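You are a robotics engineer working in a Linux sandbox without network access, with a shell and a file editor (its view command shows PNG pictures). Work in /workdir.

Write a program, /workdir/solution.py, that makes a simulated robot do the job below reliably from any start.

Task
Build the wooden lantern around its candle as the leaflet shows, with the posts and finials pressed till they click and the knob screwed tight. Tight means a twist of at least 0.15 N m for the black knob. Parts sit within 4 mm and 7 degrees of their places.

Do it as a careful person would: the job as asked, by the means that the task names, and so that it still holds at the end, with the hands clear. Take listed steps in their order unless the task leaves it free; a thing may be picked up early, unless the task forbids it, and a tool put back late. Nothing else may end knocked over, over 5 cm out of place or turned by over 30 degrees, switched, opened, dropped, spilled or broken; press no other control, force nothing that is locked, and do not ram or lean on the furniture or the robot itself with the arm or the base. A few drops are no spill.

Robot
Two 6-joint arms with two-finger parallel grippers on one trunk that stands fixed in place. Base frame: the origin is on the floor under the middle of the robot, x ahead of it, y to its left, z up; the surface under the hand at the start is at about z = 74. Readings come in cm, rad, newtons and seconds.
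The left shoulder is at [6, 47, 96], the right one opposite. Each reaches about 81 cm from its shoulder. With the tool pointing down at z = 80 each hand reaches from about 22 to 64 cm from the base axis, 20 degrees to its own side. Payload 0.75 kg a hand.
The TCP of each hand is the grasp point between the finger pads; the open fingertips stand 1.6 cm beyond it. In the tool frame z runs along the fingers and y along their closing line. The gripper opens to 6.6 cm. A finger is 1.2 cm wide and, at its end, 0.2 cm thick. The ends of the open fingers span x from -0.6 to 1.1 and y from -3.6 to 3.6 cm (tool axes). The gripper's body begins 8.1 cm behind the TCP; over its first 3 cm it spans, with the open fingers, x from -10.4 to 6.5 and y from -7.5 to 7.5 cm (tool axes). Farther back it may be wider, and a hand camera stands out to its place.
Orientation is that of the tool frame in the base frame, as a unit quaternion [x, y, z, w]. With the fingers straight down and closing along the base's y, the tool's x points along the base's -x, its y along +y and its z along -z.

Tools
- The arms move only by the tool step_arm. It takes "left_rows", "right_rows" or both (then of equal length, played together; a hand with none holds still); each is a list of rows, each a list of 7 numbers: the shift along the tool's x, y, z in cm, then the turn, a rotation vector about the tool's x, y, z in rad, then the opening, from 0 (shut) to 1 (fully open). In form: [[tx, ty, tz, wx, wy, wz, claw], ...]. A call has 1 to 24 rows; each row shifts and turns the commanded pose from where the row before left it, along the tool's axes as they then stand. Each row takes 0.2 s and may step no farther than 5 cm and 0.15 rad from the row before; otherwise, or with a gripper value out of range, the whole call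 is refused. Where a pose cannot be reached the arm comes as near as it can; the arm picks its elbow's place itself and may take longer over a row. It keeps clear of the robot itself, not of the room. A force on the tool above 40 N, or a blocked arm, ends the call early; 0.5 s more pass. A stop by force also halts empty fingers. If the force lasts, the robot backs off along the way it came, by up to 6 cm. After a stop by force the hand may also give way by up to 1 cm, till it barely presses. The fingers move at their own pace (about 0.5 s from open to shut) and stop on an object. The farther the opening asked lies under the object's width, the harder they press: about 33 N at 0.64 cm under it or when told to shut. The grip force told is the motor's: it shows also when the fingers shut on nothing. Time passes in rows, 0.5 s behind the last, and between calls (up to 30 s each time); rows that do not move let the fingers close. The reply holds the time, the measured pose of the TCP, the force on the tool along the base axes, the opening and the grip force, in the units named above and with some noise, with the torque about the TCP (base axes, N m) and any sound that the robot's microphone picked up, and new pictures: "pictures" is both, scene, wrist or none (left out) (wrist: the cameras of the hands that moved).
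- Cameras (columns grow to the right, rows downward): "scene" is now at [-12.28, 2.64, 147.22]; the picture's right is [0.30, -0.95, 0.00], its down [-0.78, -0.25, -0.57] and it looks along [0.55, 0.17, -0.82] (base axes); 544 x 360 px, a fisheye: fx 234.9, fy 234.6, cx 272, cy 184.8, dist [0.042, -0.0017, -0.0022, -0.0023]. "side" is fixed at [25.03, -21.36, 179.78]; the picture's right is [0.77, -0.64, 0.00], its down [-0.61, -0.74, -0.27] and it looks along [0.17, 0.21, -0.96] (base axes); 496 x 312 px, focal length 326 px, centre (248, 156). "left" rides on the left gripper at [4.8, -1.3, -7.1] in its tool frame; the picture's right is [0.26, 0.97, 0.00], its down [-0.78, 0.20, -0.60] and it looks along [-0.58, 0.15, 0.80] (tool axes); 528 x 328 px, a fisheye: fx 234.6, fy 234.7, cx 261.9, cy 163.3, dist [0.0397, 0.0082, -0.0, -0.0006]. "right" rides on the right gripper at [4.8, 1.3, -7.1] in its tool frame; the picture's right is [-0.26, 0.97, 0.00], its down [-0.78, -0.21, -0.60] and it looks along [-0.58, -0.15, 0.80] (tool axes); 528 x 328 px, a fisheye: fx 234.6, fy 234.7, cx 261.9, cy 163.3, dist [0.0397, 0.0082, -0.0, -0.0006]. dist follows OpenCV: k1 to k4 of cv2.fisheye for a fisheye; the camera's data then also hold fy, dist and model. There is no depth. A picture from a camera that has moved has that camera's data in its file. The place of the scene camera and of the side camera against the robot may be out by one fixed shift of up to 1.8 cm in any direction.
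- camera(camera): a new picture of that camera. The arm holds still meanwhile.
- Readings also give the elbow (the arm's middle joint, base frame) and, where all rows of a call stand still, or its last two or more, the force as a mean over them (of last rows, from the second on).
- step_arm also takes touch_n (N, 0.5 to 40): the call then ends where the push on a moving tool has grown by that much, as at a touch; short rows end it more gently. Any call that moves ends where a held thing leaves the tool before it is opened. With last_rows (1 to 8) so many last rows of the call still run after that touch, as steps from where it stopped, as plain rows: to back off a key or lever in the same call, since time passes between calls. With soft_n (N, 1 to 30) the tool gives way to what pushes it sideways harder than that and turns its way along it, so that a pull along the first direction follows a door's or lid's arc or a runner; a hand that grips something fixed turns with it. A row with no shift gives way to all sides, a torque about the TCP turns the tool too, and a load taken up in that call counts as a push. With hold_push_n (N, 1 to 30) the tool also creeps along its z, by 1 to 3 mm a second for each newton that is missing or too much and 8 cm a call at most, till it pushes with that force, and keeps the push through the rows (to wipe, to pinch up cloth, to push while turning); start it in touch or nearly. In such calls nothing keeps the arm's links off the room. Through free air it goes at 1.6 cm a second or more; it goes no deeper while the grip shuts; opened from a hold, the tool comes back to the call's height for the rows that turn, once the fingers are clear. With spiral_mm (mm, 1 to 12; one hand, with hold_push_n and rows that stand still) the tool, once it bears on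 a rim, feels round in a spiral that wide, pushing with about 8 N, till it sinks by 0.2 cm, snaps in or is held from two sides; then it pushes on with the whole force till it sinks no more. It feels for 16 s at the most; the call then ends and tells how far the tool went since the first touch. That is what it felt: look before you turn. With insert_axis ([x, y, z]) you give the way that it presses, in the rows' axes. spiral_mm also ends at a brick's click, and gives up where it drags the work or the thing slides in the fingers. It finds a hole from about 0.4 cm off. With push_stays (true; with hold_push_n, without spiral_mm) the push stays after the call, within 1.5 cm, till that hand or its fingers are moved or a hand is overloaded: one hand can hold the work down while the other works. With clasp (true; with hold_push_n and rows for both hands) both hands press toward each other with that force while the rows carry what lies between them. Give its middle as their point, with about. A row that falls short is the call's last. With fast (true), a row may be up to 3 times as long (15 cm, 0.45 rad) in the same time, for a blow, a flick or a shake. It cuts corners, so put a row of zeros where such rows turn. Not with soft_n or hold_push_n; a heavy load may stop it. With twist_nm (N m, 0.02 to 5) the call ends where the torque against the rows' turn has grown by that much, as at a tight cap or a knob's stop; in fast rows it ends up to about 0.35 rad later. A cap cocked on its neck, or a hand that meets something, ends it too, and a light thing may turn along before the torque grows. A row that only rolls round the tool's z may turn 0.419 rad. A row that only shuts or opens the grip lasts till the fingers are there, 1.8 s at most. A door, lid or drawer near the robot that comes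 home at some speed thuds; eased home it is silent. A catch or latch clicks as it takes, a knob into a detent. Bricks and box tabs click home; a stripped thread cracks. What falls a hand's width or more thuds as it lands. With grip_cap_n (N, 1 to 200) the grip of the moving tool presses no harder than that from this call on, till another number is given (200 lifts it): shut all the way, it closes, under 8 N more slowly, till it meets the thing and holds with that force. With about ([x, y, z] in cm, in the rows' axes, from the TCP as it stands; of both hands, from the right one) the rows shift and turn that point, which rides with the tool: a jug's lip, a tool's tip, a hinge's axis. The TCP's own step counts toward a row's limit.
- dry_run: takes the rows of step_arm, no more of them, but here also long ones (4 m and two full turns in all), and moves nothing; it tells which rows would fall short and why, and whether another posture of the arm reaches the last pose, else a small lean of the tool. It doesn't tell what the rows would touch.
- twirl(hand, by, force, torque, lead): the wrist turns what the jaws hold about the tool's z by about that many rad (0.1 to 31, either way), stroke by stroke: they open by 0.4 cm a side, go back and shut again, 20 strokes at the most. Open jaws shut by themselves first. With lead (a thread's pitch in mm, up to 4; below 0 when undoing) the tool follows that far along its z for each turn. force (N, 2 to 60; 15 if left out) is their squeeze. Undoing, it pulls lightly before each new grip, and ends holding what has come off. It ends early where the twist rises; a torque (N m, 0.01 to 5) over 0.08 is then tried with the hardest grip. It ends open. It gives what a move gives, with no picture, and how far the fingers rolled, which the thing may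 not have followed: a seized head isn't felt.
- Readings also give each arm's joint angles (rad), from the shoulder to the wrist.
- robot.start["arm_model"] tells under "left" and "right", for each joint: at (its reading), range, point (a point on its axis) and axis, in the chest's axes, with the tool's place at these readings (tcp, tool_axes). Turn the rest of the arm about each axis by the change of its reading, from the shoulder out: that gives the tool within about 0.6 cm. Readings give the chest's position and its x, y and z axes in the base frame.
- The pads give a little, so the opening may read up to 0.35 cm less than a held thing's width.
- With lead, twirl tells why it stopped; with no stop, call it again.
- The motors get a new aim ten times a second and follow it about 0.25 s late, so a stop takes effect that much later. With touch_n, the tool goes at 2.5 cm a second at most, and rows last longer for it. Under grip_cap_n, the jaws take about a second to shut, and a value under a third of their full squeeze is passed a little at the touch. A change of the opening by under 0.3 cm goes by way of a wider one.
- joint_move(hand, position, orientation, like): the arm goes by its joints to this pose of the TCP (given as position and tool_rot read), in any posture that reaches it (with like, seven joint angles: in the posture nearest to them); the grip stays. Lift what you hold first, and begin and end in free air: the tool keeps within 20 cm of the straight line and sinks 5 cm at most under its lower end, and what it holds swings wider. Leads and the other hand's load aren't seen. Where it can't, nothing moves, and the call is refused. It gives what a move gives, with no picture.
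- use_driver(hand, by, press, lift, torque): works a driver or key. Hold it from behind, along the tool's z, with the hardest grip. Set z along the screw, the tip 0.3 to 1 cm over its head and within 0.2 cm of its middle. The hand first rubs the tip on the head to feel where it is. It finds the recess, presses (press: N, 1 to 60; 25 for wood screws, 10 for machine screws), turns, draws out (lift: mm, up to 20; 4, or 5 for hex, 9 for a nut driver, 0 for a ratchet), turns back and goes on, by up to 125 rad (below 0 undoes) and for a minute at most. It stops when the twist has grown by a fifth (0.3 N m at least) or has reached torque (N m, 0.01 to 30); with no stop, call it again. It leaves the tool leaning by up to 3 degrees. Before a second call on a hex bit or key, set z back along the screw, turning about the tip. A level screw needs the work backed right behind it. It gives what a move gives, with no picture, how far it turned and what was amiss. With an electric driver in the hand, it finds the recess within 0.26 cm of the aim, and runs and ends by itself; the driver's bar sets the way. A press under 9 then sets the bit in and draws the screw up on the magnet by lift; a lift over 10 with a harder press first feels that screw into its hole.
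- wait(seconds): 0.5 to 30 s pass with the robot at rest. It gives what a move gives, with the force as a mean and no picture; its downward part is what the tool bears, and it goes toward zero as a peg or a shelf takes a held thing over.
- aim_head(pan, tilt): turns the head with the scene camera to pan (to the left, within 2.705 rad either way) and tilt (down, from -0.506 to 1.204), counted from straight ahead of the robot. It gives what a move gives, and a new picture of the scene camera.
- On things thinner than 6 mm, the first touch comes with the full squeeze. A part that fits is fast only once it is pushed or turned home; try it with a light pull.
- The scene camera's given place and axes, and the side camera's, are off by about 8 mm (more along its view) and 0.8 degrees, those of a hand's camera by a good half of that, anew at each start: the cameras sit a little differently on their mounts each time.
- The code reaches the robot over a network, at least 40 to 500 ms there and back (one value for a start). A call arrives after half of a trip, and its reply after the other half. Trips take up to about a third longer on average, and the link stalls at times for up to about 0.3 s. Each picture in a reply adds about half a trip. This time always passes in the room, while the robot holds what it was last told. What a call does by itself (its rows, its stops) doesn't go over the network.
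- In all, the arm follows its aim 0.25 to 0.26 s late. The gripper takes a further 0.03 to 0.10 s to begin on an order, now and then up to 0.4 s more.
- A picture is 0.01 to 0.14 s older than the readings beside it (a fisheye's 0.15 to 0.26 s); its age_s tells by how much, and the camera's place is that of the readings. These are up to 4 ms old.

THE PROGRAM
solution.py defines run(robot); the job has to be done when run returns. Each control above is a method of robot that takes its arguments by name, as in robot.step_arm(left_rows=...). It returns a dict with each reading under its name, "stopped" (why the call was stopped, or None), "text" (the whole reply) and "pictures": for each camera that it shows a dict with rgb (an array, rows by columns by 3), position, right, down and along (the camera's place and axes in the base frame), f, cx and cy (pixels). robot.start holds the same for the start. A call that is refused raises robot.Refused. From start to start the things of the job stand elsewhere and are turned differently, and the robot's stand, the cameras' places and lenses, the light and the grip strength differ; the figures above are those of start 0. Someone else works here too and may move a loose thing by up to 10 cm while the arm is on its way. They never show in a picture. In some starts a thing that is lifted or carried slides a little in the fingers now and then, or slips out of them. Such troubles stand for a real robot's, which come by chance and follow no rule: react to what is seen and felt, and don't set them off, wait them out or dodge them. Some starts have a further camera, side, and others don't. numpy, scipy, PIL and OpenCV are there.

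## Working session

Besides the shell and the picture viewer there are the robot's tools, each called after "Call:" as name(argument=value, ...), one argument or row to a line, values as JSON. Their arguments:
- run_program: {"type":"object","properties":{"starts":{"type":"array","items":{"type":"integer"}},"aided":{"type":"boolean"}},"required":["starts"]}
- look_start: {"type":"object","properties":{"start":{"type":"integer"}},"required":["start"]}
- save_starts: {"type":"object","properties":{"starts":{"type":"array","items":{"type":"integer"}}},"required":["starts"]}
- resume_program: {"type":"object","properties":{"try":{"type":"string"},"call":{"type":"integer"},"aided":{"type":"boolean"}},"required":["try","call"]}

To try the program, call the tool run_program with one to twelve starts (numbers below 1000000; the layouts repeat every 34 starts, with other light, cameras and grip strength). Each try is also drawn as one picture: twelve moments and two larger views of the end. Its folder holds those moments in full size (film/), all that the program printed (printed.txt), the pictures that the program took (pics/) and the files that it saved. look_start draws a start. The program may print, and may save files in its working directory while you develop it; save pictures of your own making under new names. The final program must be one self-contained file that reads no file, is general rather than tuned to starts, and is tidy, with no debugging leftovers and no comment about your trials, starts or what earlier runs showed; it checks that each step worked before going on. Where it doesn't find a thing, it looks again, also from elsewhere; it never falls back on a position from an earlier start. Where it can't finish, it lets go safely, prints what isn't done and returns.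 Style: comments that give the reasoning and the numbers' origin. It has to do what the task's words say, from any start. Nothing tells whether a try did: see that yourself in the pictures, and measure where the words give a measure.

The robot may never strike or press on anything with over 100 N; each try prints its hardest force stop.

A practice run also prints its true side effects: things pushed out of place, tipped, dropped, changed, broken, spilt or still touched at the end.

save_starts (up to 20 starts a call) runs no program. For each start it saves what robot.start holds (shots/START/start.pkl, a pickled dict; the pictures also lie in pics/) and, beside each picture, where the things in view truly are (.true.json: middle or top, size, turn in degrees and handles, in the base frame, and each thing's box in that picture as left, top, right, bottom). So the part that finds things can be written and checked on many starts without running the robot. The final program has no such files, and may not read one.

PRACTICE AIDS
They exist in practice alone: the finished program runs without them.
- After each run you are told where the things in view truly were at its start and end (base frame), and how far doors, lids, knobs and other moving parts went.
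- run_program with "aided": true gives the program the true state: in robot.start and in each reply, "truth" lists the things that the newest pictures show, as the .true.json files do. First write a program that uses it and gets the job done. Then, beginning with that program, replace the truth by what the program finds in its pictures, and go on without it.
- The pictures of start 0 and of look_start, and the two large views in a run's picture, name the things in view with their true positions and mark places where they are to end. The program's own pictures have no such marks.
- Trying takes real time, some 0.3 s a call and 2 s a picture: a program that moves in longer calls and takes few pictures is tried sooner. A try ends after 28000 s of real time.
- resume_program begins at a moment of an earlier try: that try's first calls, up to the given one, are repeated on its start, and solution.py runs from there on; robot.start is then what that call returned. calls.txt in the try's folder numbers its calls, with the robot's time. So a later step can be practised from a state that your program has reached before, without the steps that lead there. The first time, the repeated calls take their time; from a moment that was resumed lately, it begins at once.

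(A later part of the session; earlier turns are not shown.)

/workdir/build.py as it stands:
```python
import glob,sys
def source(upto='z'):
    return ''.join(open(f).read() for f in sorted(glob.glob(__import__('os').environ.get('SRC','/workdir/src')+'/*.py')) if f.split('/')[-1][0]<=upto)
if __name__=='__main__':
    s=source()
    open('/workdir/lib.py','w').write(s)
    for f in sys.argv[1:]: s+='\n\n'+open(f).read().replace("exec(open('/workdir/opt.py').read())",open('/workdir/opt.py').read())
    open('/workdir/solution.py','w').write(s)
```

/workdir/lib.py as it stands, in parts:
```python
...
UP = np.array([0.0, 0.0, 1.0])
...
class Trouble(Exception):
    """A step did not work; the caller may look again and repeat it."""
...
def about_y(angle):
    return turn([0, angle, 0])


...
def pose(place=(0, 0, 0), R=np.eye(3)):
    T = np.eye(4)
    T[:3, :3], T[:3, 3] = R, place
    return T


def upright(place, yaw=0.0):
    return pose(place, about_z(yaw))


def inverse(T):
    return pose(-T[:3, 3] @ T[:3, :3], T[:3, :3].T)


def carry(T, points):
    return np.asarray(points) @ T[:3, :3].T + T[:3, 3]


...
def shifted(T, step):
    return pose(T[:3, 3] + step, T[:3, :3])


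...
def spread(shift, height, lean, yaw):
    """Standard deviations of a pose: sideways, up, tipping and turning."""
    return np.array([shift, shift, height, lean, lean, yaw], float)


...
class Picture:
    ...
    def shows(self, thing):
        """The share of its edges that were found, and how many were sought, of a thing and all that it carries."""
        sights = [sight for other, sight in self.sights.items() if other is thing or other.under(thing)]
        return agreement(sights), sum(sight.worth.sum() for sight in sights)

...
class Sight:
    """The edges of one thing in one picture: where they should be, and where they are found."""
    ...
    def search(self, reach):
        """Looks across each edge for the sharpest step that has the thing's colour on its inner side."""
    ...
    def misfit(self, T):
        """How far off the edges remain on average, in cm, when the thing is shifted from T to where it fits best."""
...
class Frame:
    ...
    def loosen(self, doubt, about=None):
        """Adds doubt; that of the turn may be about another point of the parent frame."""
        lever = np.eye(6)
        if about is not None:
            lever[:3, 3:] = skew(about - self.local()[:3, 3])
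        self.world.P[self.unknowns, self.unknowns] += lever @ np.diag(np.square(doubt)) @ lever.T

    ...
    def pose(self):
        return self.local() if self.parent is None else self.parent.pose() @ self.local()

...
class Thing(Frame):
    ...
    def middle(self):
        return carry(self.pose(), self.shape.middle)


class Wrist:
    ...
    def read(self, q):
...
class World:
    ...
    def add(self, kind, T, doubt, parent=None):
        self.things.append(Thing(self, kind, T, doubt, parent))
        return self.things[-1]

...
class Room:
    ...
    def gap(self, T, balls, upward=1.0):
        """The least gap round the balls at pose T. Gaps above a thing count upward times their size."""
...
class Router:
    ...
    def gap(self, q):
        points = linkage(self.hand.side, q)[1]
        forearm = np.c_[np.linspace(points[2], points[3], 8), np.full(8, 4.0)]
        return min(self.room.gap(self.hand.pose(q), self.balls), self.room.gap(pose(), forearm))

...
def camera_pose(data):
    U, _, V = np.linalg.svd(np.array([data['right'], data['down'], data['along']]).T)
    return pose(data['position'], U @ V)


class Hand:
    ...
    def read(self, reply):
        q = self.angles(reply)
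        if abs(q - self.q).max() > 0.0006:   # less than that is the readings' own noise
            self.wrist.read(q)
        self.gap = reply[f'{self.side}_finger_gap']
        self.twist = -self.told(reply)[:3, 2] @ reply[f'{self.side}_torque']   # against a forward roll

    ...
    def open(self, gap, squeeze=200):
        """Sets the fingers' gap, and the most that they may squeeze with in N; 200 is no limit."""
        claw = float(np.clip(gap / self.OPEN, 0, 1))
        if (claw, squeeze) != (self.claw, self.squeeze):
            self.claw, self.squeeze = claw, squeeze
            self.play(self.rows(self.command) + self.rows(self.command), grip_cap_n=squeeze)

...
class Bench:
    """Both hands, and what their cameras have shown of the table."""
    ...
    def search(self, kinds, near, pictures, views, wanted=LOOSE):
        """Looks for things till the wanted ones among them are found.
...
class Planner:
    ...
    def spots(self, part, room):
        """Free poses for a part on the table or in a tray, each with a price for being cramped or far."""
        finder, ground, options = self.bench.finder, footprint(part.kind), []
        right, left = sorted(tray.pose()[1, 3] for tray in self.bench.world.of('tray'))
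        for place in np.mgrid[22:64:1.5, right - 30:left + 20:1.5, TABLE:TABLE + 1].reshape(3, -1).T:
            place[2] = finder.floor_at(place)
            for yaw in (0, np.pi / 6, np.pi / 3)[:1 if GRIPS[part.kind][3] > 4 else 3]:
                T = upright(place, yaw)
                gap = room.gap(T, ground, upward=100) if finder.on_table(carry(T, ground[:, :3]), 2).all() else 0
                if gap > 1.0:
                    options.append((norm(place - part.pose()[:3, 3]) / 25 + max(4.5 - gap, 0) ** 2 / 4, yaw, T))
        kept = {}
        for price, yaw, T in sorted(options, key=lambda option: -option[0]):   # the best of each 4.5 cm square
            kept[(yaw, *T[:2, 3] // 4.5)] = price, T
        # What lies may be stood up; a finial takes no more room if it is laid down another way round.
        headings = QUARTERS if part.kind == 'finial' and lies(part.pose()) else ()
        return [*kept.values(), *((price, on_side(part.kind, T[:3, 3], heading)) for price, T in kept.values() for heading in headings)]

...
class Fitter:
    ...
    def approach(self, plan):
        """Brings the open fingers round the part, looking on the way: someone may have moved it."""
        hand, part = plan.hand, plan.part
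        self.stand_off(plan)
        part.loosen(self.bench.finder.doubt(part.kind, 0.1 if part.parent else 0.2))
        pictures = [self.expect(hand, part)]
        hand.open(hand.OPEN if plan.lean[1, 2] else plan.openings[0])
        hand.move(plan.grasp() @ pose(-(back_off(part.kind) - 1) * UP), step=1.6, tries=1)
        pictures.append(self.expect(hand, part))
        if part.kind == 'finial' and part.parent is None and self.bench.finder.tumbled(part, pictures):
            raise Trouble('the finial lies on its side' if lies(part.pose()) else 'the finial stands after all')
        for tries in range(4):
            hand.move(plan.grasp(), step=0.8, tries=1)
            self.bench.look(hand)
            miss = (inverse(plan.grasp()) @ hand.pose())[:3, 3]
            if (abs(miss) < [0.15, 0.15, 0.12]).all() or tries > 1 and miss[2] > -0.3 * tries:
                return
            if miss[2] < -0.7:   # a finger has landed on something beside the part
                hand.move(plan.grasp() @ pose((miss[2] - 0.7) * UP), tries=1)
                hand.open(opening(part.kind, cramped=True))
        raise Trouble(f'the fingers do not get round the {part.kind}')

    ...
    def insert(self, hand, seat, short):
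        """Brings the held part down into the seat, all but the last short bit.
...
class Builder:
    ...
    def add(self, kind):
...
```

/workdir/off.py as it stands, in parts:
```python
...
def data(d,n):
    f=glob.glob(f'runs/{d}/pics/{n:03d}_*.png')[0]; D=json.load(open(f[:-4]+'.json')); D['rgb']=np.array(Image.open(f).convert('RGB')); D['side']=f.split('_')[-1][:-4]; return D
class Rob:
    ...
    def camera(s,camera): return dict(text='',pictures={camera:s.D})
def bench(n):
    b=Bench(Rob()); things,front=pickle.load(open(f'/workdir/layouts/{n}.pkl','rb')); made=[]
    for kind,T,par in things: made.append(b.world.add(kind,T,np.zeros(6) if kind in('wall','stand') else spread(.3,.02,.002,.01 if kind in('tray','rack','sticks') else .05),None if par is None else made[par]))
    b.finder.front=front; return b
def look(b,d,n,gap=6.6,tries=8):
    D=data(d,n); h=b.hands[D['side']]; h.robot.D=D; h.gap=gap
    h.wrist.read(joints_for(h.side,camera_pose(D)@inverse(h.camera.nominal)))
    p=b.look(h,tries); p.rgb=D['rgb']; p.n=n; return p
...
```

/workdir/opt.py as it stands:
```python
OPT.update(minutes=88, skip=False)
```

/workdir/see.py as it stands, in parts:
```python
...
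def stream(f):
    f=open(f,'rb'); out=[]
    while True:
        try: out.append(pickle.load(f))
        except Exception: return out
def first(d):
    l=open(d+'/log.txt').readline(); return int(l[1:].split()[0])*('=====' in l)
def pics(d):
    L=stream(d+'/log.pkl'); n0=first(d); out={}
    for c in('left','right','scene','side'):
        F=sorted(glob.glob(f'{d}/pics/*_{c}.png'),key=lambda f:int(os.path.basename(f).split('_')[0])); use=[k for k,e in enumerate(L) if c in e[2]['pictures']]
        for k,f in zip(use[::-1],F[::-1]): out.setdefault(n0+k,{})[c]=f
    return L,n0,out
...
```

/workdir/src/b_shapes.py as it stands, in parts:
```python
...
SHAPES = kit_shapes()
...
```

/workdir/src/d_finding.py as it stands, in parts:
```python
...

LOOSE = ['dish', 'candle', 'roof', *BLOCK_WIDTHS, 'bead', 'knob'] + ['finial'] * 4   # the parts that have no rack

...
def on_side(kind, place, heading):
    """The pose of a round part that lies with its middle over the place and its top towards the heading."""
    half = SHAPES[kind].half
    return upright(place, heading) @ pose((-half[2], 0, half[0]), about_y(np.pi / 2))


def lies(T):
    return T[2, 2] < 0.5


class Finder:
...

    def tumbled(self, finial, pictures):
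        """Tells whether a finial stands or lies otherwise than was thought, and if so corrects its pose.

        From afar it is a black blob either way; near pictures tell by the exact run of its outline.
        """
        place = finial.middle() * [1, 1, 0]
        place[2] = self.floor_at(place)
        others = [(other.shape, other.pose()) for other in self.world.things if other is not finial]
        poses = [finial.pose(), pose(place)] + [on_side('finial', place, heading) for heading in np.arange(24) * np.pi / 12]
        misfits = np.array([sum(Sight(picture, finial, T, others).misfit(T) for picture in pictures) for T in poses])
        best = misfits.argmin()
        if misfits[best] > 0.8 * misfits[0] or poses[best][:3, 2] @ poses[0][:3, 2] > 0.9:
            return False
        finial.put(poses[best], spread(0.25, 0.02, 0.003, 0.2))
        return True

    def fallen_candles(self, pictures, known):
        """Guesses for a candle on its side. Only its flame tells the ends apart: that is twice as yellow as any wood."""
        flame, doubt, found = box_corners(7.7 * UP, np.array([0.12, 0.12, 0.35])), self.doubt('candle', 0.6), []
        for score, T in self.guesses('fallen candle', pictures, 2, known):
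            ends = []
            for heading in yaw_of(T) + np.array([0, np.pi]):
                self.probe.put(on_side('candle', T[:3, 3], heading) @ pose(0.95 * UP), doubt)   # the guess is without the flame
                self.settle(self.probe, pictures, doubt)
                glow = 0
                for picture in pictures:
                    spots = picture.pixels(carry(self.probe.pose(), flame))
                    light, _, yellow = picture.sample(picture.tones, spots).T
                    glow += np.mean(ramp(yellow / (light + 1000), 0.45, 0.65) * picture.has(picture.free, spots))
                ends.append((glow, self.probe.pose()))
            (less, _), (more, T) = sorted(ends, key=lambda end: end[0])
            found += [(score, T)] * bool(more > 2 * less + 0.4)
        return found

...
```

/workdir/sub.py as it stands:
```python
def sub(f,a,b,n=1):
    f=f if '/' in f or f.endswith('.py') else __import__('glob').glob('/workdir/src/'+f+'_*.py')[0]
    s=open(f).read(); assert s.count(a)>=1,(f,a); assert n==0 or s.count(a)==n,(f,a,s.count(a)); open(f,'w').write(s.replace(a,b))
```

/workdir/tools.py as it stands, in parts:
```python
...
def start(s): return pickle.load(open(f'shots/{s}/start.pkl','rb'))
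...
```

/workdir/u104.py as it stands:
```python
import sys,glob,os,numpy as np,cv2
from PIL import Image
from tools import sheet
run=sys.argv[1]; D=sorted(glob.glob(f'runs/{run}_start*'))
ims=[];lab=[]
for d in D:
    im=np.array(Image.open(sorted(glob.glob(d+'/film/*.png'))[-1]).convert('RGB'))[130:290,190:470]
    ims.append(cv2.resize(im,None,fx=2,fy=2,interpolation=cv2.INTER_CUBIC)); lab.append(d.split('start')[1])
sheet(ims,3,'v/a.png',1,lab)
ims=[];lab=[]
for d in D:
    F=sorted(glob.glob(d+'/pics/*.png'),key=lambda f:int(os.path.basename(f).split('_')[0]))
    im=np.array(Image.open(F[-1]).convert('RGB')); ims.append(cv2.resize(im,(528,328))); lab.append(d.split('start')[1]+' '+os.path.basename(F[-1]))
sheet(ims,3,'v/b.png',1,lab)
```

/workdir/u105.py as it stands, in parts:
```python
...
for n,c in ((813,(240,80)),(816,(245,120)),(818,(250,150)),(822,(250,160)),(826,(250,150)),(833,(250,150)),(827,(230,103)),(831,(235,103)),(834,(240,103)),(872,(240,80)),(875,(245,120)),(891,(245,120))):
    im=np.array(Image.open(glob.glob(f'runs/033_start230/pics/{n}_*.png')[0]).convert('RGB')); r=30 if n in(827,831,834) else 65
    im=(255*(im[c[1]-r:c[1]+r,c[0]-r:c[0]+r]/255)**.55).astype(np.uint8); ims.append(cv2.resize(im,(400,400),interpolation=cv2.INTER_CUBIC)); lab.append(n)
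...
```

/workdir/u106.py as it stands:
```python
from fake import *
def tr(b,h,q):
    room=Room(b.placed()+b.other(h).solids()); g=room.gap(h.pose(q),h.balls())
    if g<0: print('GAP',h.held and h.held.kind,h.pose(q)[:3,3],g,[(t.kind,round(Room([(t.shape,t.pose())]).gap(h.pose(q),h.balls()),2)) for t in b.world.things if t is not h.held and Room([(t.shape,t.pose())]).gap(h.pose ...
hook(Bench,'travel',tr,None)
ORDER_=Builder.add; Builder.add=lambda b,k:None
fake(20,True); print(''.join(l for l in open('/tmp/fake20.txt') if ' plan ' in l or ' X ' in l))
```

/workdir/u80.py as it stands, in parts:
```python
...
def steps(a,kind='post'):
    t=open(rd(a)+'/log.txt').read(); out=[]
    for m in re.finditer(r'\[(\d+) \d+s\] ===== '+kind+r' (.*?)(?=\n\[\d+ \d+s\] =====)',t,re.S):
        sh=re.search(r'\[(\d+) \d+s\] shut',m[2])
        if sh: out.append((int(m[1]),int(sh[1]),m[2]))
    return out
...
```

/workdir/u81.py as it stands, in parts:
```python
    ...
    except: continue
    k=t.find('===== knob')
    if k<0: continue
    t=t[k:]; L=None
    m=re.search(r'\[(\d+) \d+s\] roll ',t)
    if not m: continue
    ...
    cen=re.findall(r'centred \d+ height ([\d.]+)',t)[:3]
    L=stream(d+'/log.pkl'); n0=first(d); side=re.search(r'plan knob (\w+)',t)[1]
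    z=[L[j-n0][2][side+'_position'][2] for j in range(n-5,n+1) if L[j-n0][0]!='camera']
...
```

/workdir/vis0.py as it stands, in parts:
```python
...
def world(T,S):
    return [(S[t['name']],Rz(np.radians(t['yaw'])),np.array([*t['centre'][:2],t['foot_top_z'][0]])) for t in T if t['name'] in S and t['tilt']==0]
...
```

View /workdir/v/a.png

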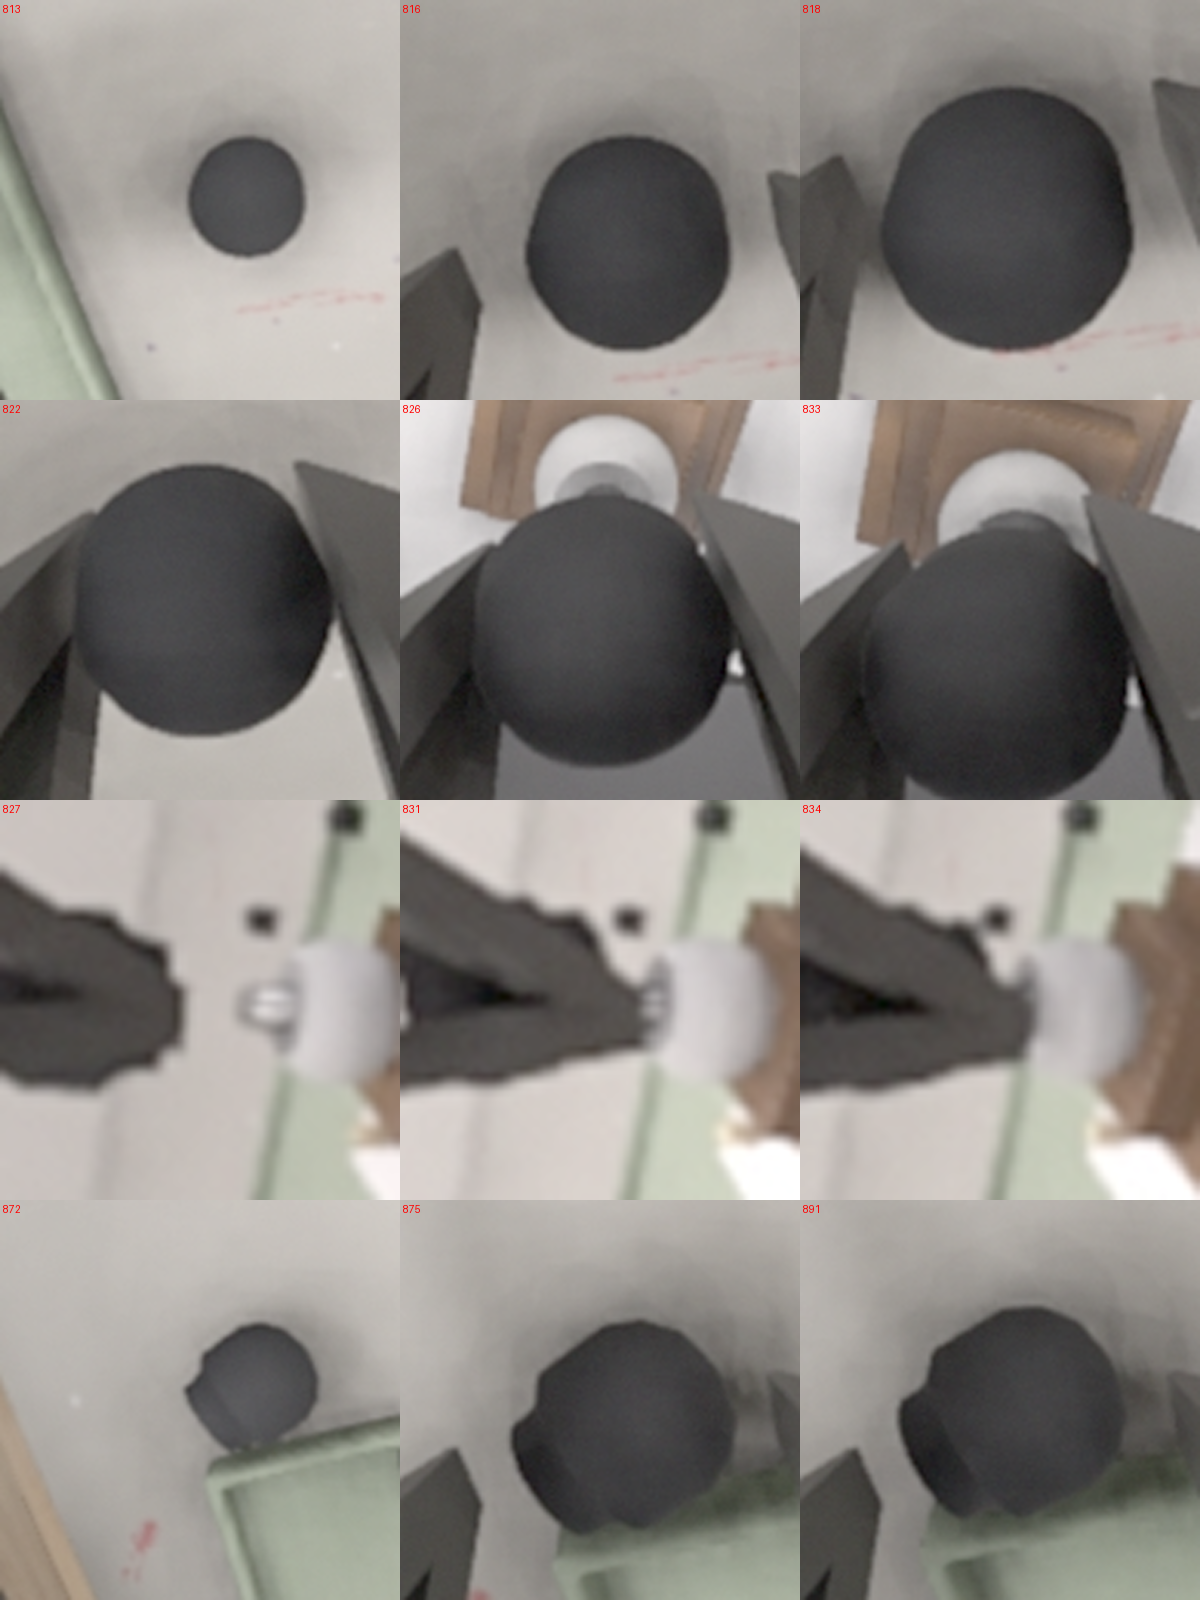

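```bash
cd /workdir; export OMP_NUM_THREADS=1 OPENBLAS_NUM_THREADS=1; cat > /tmp/e.py <<'E'
import sys; sys.path.insert(0,'/workdir')
from sub import sub
sub('h','''                if gap > 1.0:
''','''                if gap > 1.0 and room.gap(shifted(T, 1.7 * UP), ground, upward=100) > 1.0:   # the roof overhangs at that height
''')
sub('d','''    half = SHAPES[kind].half
    return upright(place, heading) @ pose((-half[2], 0, half[0]), about_y(np.pi / 2))
''','''    half, lean = SHAPES[kind].half, 0.28 * (kind == 'knob')   # the knob rests on its ball and on its thinner neck
    return upright(place, heading) @ pose(half[0] * UP, about_y(np.pi / 2 - lean)) @ pose(-half[2] * UP)
''')
s=open('/workdir/src/d_finding.py').read(); a=s.index('    def tumbled'); b=s.index('    def fallen_candles')
t=s[a:b].replace("whether a finial stands","whether a FIN or the knob stands").replace("'finial'",'finial.kind').replace('finial','part').replace('FIN','finial')
open('/workdir/src/d_finding.py','w').write(s[:a]+t+s[b:]); print(t)
sub('i','''        if part.kind == 'finial' and part.parent is None and self.bench.finder.tumbled(part, pictures):
            raise Trouble('the finial lies on its side' if lies(part.pose()) else 'the finial stands after all')
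''','''        if part.kind in ('finial', 'knob') and part.parent is None and self.bench.finder.tumbled(part, pictures):
            raise Trouble(f'the {part.kind} ' + ('lies on its side' if lies(part.pose()) else 'stands after all'))
''')
E
python /tmp/e.py; sed -n 172,173p src/b_shapes.py
cat > u107.py <<'E'
import re,glob,numpy as np
from see import *
for d in sorted(glob.glob('runs/027_*')+glob.glob('runs/026_*')):
    T=open(d+'/log.txt').read()
    if '===== knob' not in T: continue
    T=T[T.index('===== knob'):]
    m=re.search(r'\[(\d+) \d+s\] roll',T)
    if not m: continue
    b=int(m[1]); T=T[:m.start()]; a=int(re.findall(r'\[(\d+) \d+s\] shut',T)[-1]); s=re.findall(r'plan knob (\w+)',T)[-1]
    L=stream(d+'/log.pkl'); n0=first(d)
    print(d[5:],[L[n-n0][2][s+'_finger_gap'] for n in range(a,b+1) if L[n-n0][0]!='camera'],re.findall(r'look %s \S+ knob (\S+)/.* in (\S+)'%s[0],T)[-1:])
E
cat > u108.py <<'E'
from off import *
import re
from see import pics as P_
def test(d,ns,place=None):
    b=Bench(Rob()); D=data(d,ns[1]); h=b.hands[D['side']]; T=camera_pose(D)@inverse(h.camera.nominal)
    p=carry(T,np.array([0,0,3.0])); floor=74.5 if p[2]>75.8 else 74.; floor=p[2]-1.45; b.finder.floor_at=lambda place:floor
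    k=b.world.add('knob',pose([p[0],p[1],floor]),spread(.6,.3,.003,.1))
    look(b,d,ns[1],4.3); k.loosen(spread(.3,.3,.003,.1)); ps=[look(b,d,ns[0],6.6),look(b,d,ns[1],4.3)]; floor=k.pose()[2,3]
    place=k.middle()*[1,1,0]+floor*UP
    m=np.array([sum(Sight(q,k,T,[]).misfit(T) for q in ps) for T in [k.pose()]+[on_side('knob',place,a) for a in np.arange(24)*np.pi/12]])
    print(d,ns,'share %.2f stand %.3f lie %.3f ratio %.2f'%(ps[1].shows(k)[0],m[0],m[1:].min(),m[1:].min()/m[0]),m[1:].argmin(),flush=True)
    if m[1:].min()<.8*m[0]:
        print(b.finder.tumbled(k,ps),k.pose()[:3,2]); ps=[look(b,d,ns[0],6.6),look(b,d,ns[1],4.3)]; print('again',b.finder.tumbled(k,ps),ps[1].shows(k))
test('033_start230',(813,816)); test('033_start230',(872,875)); test('033_start230',(888,891)); test('033_start230',(998,1001)); test('033_start230',(1027,1030))
for d in sorted(glob.glob('runs/027_*')):
    T=open(d+'/log.txt').read(); T=T[T.index('===== knob'):]; c=re.findall(r'\[(\d+) \d+s\] look . \S+ knob (?:0\.[5-9]|1\.)\S+ off',T)[:2]
    L,n0,P=P_('/workdir/'+d); test(d[5:],[int(os.path.basename(list(P[int(n)].values())[0]).split('_')[0]) for n in c])
E
(timeout 70 python u107.py; timeout 60 python u106.py) > /tmp/o1 2>&1 & timeout 80 python u108.py; wait; cat /tmp/o1
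```

```text
    def tumbled(self, part, pictures):
        """Tells whether a finial or the knob stands or lies otherwise than was thought, and if so corrects its pose.

        From afar it is a black blob either way; near pictures tell by the exact run of its outline.
        """
        place = part.middle() * [1, 1, 0]
        place[2] = self.floor_at(place)
        others = [(other.shape, other.pose()) for other in self.world.things if other is not part]
        poses = [part.pose(), pose(place)] + [on_side(part.kind, place, heading) for heading in np.arange(24) * np.pi / 12]
        misfits = np.array([sum(Sight(picture, part, T, others).misfit(T) for picture in pictures) for T in poses])
        best = misfits.argmin()
        if misfits[best] > 0.8 * misfits[0] or poses[best][:3, 2] @ poses[0][:3, 2] > 0.9:
            return False
        part.put(poses[best], spread(0.25, 0.02, 0.003, 0.2))
        return True


    knob = shapes['knob'] = Shape(BLACK, 0.3).cylinder(0, 0, 0, 0.9, 1.08, (-1,))
    knob.cylinder(0, 0, 0.9, 1.86, 1.48, (-1,)).ball(1.86, 1.48, 1.24)
033_start230 (813, 816) share 0.95 stand 0.038 lie 0.119 ratio 3.14 10
033_start230 (872, 875) share 0.57 stand 0.110 lie 0.117 ratio 1.06 2
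033_start230 (888, 891) share 0.46 stand 0.116 lie 0.126 ratio 1.09 7
033_start230 (998, 1001) share 0.67 stand 0.097 lie 0.084 ratio 0.86 1
033_start230 (1027, 1030) share 0.47 stand 0.118 lie 0.102 ratio 0.86 7
026_start106 [2.53, 2.53, 2.53, 2.53, 2.53, 2.53, 2.53, 2.53, 2.53, 2.53, 2.53, 2.45, 2.45] [('0.95', '10,-14,23')]
026_start126 [2.59, 2.59, 2.59, 2.59, 2.59, 2.59, 2.58, 2.58] [('1.00', '12,-13,33')]
026_start127 [2.88, 2.88, 2.88, 2.88, 2.88, 2.88, 2.88, 2.88, 2.88] [('0.89', '-11,2,-14')]
026_start128 [2.88, 2.88, 2.88, 2.88, 2.88, 2.88, 2.88, 2.64] [('1.00', '1,-10,2')]
026_start130 [2.74, 2.74, 2.74, 2.74, 2.74, 2.74, 2.74, 2.74] [('0.92', '-19,-5,-2')]
026_start131 [2.78, 2.78, 2.78, 2.78, 2.78, 2.78, 2.78, 2.78] [('0.92', '8,-6,16')]
026_start132 [2.79, 2.79, 2.79, 2.79, 2.79, 2.79, 2.79, 2.78] [('0.88', '-18,-1,11')]
026_start133 [2.77, 2.77, 2.77, 2.77, 2.77, 2.77, 2.77, 2.78] [('1.00', '0,-4,2')]
026_start143 [2.82, 2.82, 2.82, 2.82, 2.82, 2.8, 2.79] [('0.96', '4,-5,-3')]
026_start147 [2.58, 2.58, 2.58, 2.58, 2.58, 2.55, 2.48, 2.47, 2.47, 2.46] [('1.00', '-4,-40,26')]
027_start102 [2.75, 2.75, 2.75, 2.75, 2.75, 2.75, 2.75, 2.75] [('1.00', '-2,3,19')]
027_start103 [2.83, 2.82, 2.82, 2.82, 2.82, 2.82, 2.77, 2.77] [('0.80', '-1,-2,12')]
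027_start104 [2.79, 2.79, 2.79, 2.79, 2.79, 2.79, 2.78, 2.78] [('0.95', '-1,-2,-5')]
027_start105 [2.88, 2.88, 2.88, 2.88, 2.88, 2.88, 2.87, 2.87, 2.87] [('0.95', '0,-1,3')]
027_start107 [2.86, 2.86, 2.86, 2.86, 2.86, 2.86, 2.74, 2.73] [('0.84', '3,0,29')]
027_start108 [2.85, 2.85, 2.85, 2.85, 2.85, 2.84, 2.79, 2.78] [('1.00', '3,0,-3')]
027_start110 [2.54, 2.54, 2.54, 2.54, 2.54, 2.53, 2.53, 2.53, 2.42, 2.4, 2.45] [('0.70', '-5,-86,30')]
027_start111 [2.82, 2.82, 2.82, 2.82, 2.82, 2.82, 2.82, 2.77, 2.77, 2.77] [('0.78', '7,-2,8')]
027_start112 [2.59, 2.59, 2.59, 2.59, 2.59, 2.59, 2.58, 2.56, 2.54, 2.53] [('1.00', '8,-28,49')]
027_start134 [2.81, 2.81, 2.81, 2.79, 2.79, 2.78, 2.73, 2.55] [('1.00', '5,-5,29')]
027_start135 [2.45, 2.45, 2.45, 2.45, 2.45, 2.47, 2.47, 2.44, 2.36, 2.36] [('0.85', '-17,-83,-35')]
027_start158 [2.83, 2.83, 2.83, 2.83, 2.82, 2.59, 2.54, 2.53] [('0.95', '4,-5,7')]
The lantern is built.
20 ok site [36. -4.] t 181 cpu 15 pics 28 moves 5 hard: bea:r:5.3 med:r:7.5 kno:l:12.2 kno:r:6.0
[2 8s] plan bead right cost 5.3 tilt 0.3 open 3.8 lean 0.00 [41.34  0.94 74.  ] -> [ 52.   -20.85  74.  ] q [ 0.91  1.16  0.05  0.77 -0.15] [ 0.9   1.19  0.33  1.11 -1.85]
[18 39s] plan medium block right cost 7.5 tilt 0.1 open 5.9 lean 0.00 [33.69 -8.36 74.  ] -> [ 41.5  -40.35  74.5 ] q [ 0.7   1.57  0.12  0.84 -1.3 ] [ 0.47  2.01 -0.11  0.73  2.4 ]
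[33 72s] plan knob left cost 12.2 tilt 0.0 open 4.3 lean 0.00 [33.63 34.34 74.01] -> [31.    3.15 74.  ] q [ 0.35  2.29  0.    0.51 -0.17] [ 0.8   1.37  0.    0.98 -1.05]
[49 106s] plan knob right cost 6.0 tilt 0.1 open 4.3 lean 0.00 [31.02  3.13 74.  ] -> [ 32.5  -22.35  74.  ] q [ 0.91  1.14 -0.01  0.99  0.07] [ 0.49  1.99  0.1   0.74 -2.5 ]
[67 147s] plan base right cost 0.7 tilt 0.4 open 2.1 lean 0.00 [55.82 -8.   74.  ] -> [36. -4. 74.] q [ 0.97  1.   -0.19  0.8   0.47] [ 0.67  1.61 -0.46  0.61  1.07]

Traceback (most recent call last):
  File "/workdir/u108.py", line 17, in <module>
    L,n0,P=P_('/workdir/'+d); test(d[5:],[int(os.path.basename(list(P[int(n)].values())[0]).split('_')[0]) for n in c])
                                                                    ~^^^^^^^^
KeyError: 739
```

```bash
cd /workdir; diff -r src keep/src_run032 -x __pycache__; cat u108.py
```

```text
diff -r -x __pycache__ src/d_finding.py keep/src_run032/d_finding.py
14,15c14,15
<     half, lean = SHAPES[kind].half, 0.28 * (kind == 'knob')   # the knob rests on its ball and on its thinner neck
<     return upright(place, heading) @ pose(half[0] * UP, about_y(np.pi / 2 - lean)) @ pose(-half[2] * UP)
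---
>     half = SHAPES[kind].half
>     return upright(place, heading) @ pose((-half[2], 0, half[0]), about_y(np.pi / 2))
150,151c150,151
<     def tumbled(self, part, pictures):
<         """Tells whether a finial or the knob stands or lies otherwise than was thought, and if so corrects its pose.
---
>     def tumbled(self, finial, pictures):
>         """Tells whether a finial stands or lies otherwise than was thought, and if so corrects its pose.
155c155
<         place = part.middle() * [1, 1, 0]
---
>         place = finial.middle() * [1, 1, 0]
157,159c157,159
<         others = [(other.shape, other.pose()) for other in self.world.things if other is not part]
<         poses = [part.pose(), pose(place)] + [on_side(part.kind, place, heading) for heading in np.arange(24) * np.pi / 12]
<         misfits = np.array([sum(Sight(picture, part, T, others).misfit(T) for picture in pictures) for T in poses])
---
>         others = [(other.shape, other.pose()) for other in self.world.things if other is not finial]
>         poses = [finial.pose(), pose(place)] + [on_side('finial', place, heading) for heading in np.arange(24) * np.pi / 12]
>         misfits = np.array([sum(Sight(picture, finial, T, others).misfit(T) for picture in pictures) for T in poses])
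163c163
<         part.put(poses[best], spread(0.25, 0.02, 0.003, 0.2))
---
>         finial.put(poses[best], spread(0.25, 0.02, 0.003, 0.2))
diff -r -x __pycache__ src/h_plan.py keep/src_run032/h_plan.py
271c271
<                 if gap > 1.0 and room.gap(shifted(T, 1.7 * UP), ground, upward=100) > 1.0:   # the roof overhangs at that height
---
>                 if gap > 1.0:
diff -r -x __pycache__ src/i_job.py keep/src_run032/i_job.py
70,71c70,71
<         if part.kind in ('finial', 'knob') and part.parent is None and self.bench.finder.tumbled(part, pictures):
<             raise Trouble(f'the {part.kind} ' + ('lies on its side' if lies(part.pose()) else 'stands after all'))
---
>         if part.kind == 'finial' and part.parent is None and self.bench.finder.tumbled(part, pictures):
>             raise Trouble('the finial lies on its side' if lies(part.pose()) else 'the finial stands after all')
from off import *
import re
from see import pics as P_
def test(d,ns,place=None):
    b=Bench(Rob()); D=data(d,ns[1]); h=b.hands[D['side']]; T=camera_pose(D)@inverse(h.camera.nominal)
    p=carry(T,np.array([0,0,3.0])); floor=74.5 if p[2]>75.8 else 74.; floor=p[2]-1.45; b.finder.floor_at=lambda place:floor
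    k=b.world.add('knob',pose([p[0],p[1],floor]),spread(.6,.3,.003,.1))
    look(b,d,ns[1],4.3); k.loosen(spread(.3,.3,.003,.1)); ps=[look(b,d,ns[0],6.6),look(b,d,ns[1],4.3)]; floor=k.pose()[2,3]
    place=k.middle()*[1,1,0]+floor*UP
    m=np.array([sum(Sight(q,k,T,[]).misfit(T) for q in ps) for T in [k.pose()]+[on_side('knob',place,a) for a in np.arange(24)*np.pi/12]])
    print(d,ns,'share %.2f stand %.3f lie %.3f ratio %.2f'%(ps[1].shows(k)[0],m[0],m[1:].min(),m[1:].min()/m[0]),m[1:].argmin(),flush=True)
    if m[1:].min()<.8*m[0]:
        print(b.finder.tumbled(k,ps),k.pose()[:3,2]); ps=[look(b,d,ns[0],6.6),look(b,d,ns[1],4.3)]; print('again',b.finder.tumbled(k,ps),ps[1].shows(k))
test('033_start230',(813,816)); test('033_start230',(872,875)); test('033_start230',(888,891)); test('033_start230',(998,1001)); test('033_start230',(1027,1030))
for d in sorted(glob.glob('runs/027_*')):
    T=open(d+'/log.txt').read(); T=T[T.index('===== knob'):]; c=re.findall(r'\[(\d+) \d+s\] look . \S+ knob (?:0\.[5-9]|1\.)\S+ off',T)[:2]
    L,n0,P=P_('/workdir/'+d); test(d[5:],[int(os.path.basename(list(P[int(n)].values())[0]).split('_')[0]) for n in c])
```

```bash
cd /workdir; export OMP_NUM_THREADS=1 OPENBLAS_NUM_THREADS=1; cp keep/src_run032/d_finding.py keep/src_run032/i_job.py src/; python build.py; python /tmp/unused.py; python -c "import solution"; diff solution.py keep/solution_032.py; sed -n 250,280p src/h_plan.py; grep -n "knob" src/i_job.py | head -40
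```

```text
local under 749 {'frame'}
148
2013c2013
<                 if gap > 1.0 and room.gap(shifted(T, 1.7 * UP), ground, upward=100) > 1.0:   # the roof overhangs at that height
---
>                 if gap > 1.0:
            for _ in range(3):
                totals = lying + stays + np.minimum(onward.min(1), limit)
                k = totals.argmin()
                if totals[k] < best[0]:
                    best = totals[k], ways[k] + [(last[k], onward[k].argmin(), end)] * bool(onward[k].min() < limit)
                held = lying[:, None] + here + grips
                sources, put = held.argmin(0), held.min(0) + here + prices[:, None]
                ways = [ways[sources[grip]] + [(now[sources[grip]], grip, stop)] for stop, grip in zip(now, put.argmin(1))]
                lying = put.min(1)
            if not any([stop.settle(grip) for start, grip, goal in best[1] for stop in (start, goal)]):
                return best

    def spots(self, part, room):
        """Free poses for a part on the table or in a tray, each with a price for being cramped or far."""
        finder, ground, options = self.bench.finder, footprint(part.kind), []
        right, left = sorted(tray.pose()[1, 3] for tray in self.bench.world.of('tray'))
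        for place in np.mgrid[22:64:1.5, right - 30:left + 20:1.5, TABLE:TABLE + 1].reshape(3, -1).T:
            place[2] = finder.floor_at(place)
            for yaw in (0, np.pi / 6, np.pi / 3)[:1 if GRIPS[part.kind][3] > 4 else 3]:
                T = upright(place, yaw)
                gap = room.gap(T, ground, upward=100) if finder.on_table(carry(T, ground[:, :3]), 2).all() else 0
                if gap > 1.0 and room.gap(shifted(T, 1.7 * UP), ground, upward=100) > 1.0:   # the roof overhangs at that height
                    options.append((norm(place - part.pose()[:3, 3]) / 25 + max(4.5 - gap, 0) ** 2 / 4, yaw, T))
        kept = {}
        for price, yaw, T in sorted(options, key=lambda option: -option[0]):   # the best of each 4.5 cm square
            kept[(yaw, *T[:2, 3] // 4.5)] = price, T
        # What lies may be stood up; a finial takes no more room if it is laid down another way round.
        headings = QUARTERS if part.kind == 'finial' and lies(part.pose()) else ()
        return [*kept.values(), *((price, on_side(part.kind, T[:3, 3], heading)) for price, T in kept.values() for heading in headings)]

    @staticmethod
9:    FREE_TURN = 32   # rad; the knob's thread is some 0.8 cm or 40 rad long
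87:        if part.kind in ('finial', 'knob', 'bead'):   # fingers that strike a rounded part can squeeze it upwards
146:        """Tells by a light pull whether the thread has taken the knob unawares, as it does if that slides in the fingers.
250:        """Turns the knob down its thread and tight.
253:        takes short strokes. Fingers that slip round the knob walk off it, so it is turned in one
256:        hand, knob, seat = plan.hand, plan.part, plan.seat
257:        free, height = 0, seat.height(knob)
258:        if not seat.has(knob):
261:            while seat.height(knob) > height + 0.02 and hand.sink(0.25, 0.25) < 0.8:
262:                pass   # friction alone can hold the arm up, and the thread only takes a knob that rests on it
264:        axes = hand.pose(np.append(hand.joints(seat.over(knob, 0) @ plan.hold, hand.q)[:5], first))[:3, :3]
265:        hold = pose(GRIPS['knob'][0] * UP - axes @ ((TIP[2] - GRIPS['knob'][1]) * UP), axes)
270:            gently = free < 0 or seat.height(knob) < 0.25
273:                if not hand.grips(knob):
274:                    raise Trouble('the knob is not between the fingers')
281:            self.release(plan, 0 if tight else max(seat.height(knob) - self.PITCH * angle / (2 * np.pi), 0))
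286:        raise Trouble('the knob does not get tight')
289:        """Brings the open fingers round the knob on its screw, to about a millimetre."""
290:        hand, knob, seat = plan.hand, plan.part, plan.seat
292:            hand.hover(shifted(hold, seat.over(knob, seat.height(knob))[:3, 3]), stroke + tries)
295:            if norm((shifted(hold, knob.pose()[:3, 3]) - hand.pose())[:3, 3] * [1, 1, 0.4]) < 0.09 + 0.02 * tries:
299:        """Turns the knob bit by bit up to the last joint's reading last; tells whether it has got tight.
```

```bash
cd /workdir; sed -n 140,165p src/i_job.py; sed -n 245,330p src/i_job.py; python u104.py 033
```

```text
        hand.sink(-held_up - 0.6, 0.4)
        if abs(slid) > 0.25:
            part.nominal = shifted(part.nominal, -slid * hand.pose()[2, :3])
        self.jolt(hand)

    def caught(self, hand, seat):
        """Tells by a light pull whether the thread has taken the knob unawares, as it does if that slides in the fingers.

        The roof then comes along, half way up the posts' pins, and stays put in the hand's picture.
        """
        if not seat.screwed or seat.aside(hand.held) > 1 or seat.height(hand.held) > seat.gates[0] + 1:
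            return False
        start, before = hand.q, self.world.place(self.bench.look(hand), seat.owner)

        def risen(q):
            return (hand.pose(q) - hand.pose(start))[2, 3]

        for pull in (0.4, 0.6, 0.8, 1.0, 1.2):   # the roof's weight holds the soft arm back by some 0.4 cm
            if risen(hand.q) < 0.28:
                hand.sink(risen(hand.meant) - pull, 0.25)
        if norm(self.world.place(self.bench.look(hand), seat.owner) - before) > 0.5 * max(risen(hand.q), 0.28):
            return False
        hand.sink(risen(hand.meant) + 0.1, 0.25)
        return True

    def enter(self, hand, seat, gate):
            if not self.bench.clicked():
                hand.press(force)
        return self.bench.clicked()

    def screw(self, plan):
        """Turns the knob down its thread and tight.

        A stroke moves the last joint alone, so that the lantern is not dragged about; a tilted tool
        takes short strokes. Fingers that slip round the knob walk off it, so it is turned in one
        go only while it is surely far from the thread's end.
        """
        hand, knob, seat = plan.hand, plan.part, plan.seat
        free, height = 0, seat.height(knob)
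        if not seat.has(knob):
            self.enter(hand, seat, seat.gates[0])
            free, height = self.FREE_TURN, seat.gates[0]
            while seat.height(knob) > height + 0.02 and hand.sink(0.25, 0.25) < 0.8:
                pass   # friction alone can hold the arm up, and the thread only takes a knob that rests on it
        first, last = np.clip(hand.q[5], -1.7, 1.7) + np.array([-0.9, 0.9]) if plan.grip.tilt else (-2.6, 2.6)
        axes = hand.pose(np.append(hand.joints(seat.over(knob, 0) @ plan.hold, hand.q)[:5], first))[:3, :3]
        hold = pose(GRIPS['knob'][0] * UP - axes @ ((TIP[2] - GRIPS['knob'][1]) * UP), axes)
        self.leave(plan, height)
        for stroke in range(int(80 / (last - first))):
            angle, tight = last - hand.q[5], False
            free -= angle
            gently = free < 0 or seat.height(knob) < 0.25
            if stroke:
                hand.open(0, squeeze=200 if gently else 12)
                if not hand.grips(knob):
                    raise Trouble('the knob is not between the fingers')
            if stroke or gently:
                hand.sink(0.45 if gently else 0.27, 0.3)
            if gently:
                tight = self.tighten(hand, last)
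            else:
                hand.roll(last, free=False)
            self.release(plan, 0 if tight else max(seat.height(knob) - self.PITCH * angle / (2 * np.pi), 0))
            if tight:
                return
            hand.roll(first)
            self.centre(plan, hold, stroke)
        raise Trouble('the knob does not get tight')

    def centre(self, plan, hold, stroke):
        """Brings the open fingers round the knob on its screw, to about a millimetre."""
        hand, knob, seat = plan.hand, plan.part, plan.seat
        for tries in range(4):
            hand.hover(shifted(hold, seat.over(knob, seat.height(knob))[:3, 3]), stroke + tries)
            if tries == 0:
                self.check(hand, seat)
            if norm((shifted(hold, knob.pose()[:3, 3]) - hand.pose())[:3, 3] * [1, 1, 0.4]) < 0.09 + 0.02 * tries:
                return

    def tighten(self, hand, last):
        """Turns the knob bit by bit up to the last joint's reading last; tells whether it has got tight.

        The thread ends abruptly, and the full grip then slips at about 0.3 N m. A running thread
        reads up to 0.1 N m, and each reading scatters by 0.03, so four in a row are taken.
        """
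        twists = []
        while hand.meant[5] < last + 0.3 * bool(twists) - 0.05 and len(twists) < 7:
            hand.roll(hand.meant[5] + 0.05 if twists else min(hand.meant[5] + 0.4, last), free=False)
            twists = twists + [hand.twist] if hand.twist > 0.12 else []
            if len(twists) > 3 and np.mean(twists[-4:]) > self.TWIST + 0.03 * (len(twists) < 7):
                return True
        return False

    def leave(self, plan, height):
        """From now on the part belongs to the seat's owner or to the table."""
        part, seat, bench = plan.part, plan.seat, self.bench
        plan.hand.held = None
        if seat.owner is None:
            part.put(nudged(seat.over(part, 0), seat.miss(part)), bench.finder.doubt(part.kind, 0.2))
        else:
            part.put(inverse(seat.frame()) @ seat.over(part, height), spread(0.04, 0.1, 0.006, 0.02), seat.owner)
            bench.base.loosen(spread(0.15, 0.002, 0.0002, 0.05 if seat.screwed else 0.015))

    def release(self, plan, height=0.0):
        plan.hand.open(plan.openings[1])
        self.leave(plan, height)

    def withdraw(self, plan):
        hand = plan.hand
        hand.follow(hand.line(hand.pose() @ pose(-back_off(plan.part.kind) * UP), 1.0, needed=0.6))
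        self.bench.open_wide(hand)
```

```bash
cd /workdir; export OMP_NUM_THREADS=1 OPENBLAS_NUM_THREADS=1; cp solution.py keep/solution_034.py; timeout 100 python fake.py 0 2>&1 | tail -8; python build.py; cmp solution.py keep/solution_034.py
```

```text
The lantern is built.
0 ok site [30.  2.] t 1302 cpu 37 pics 230 moves 23 hard: kno:l:5.4 bea:l:5.6 fin:r:3.8
```

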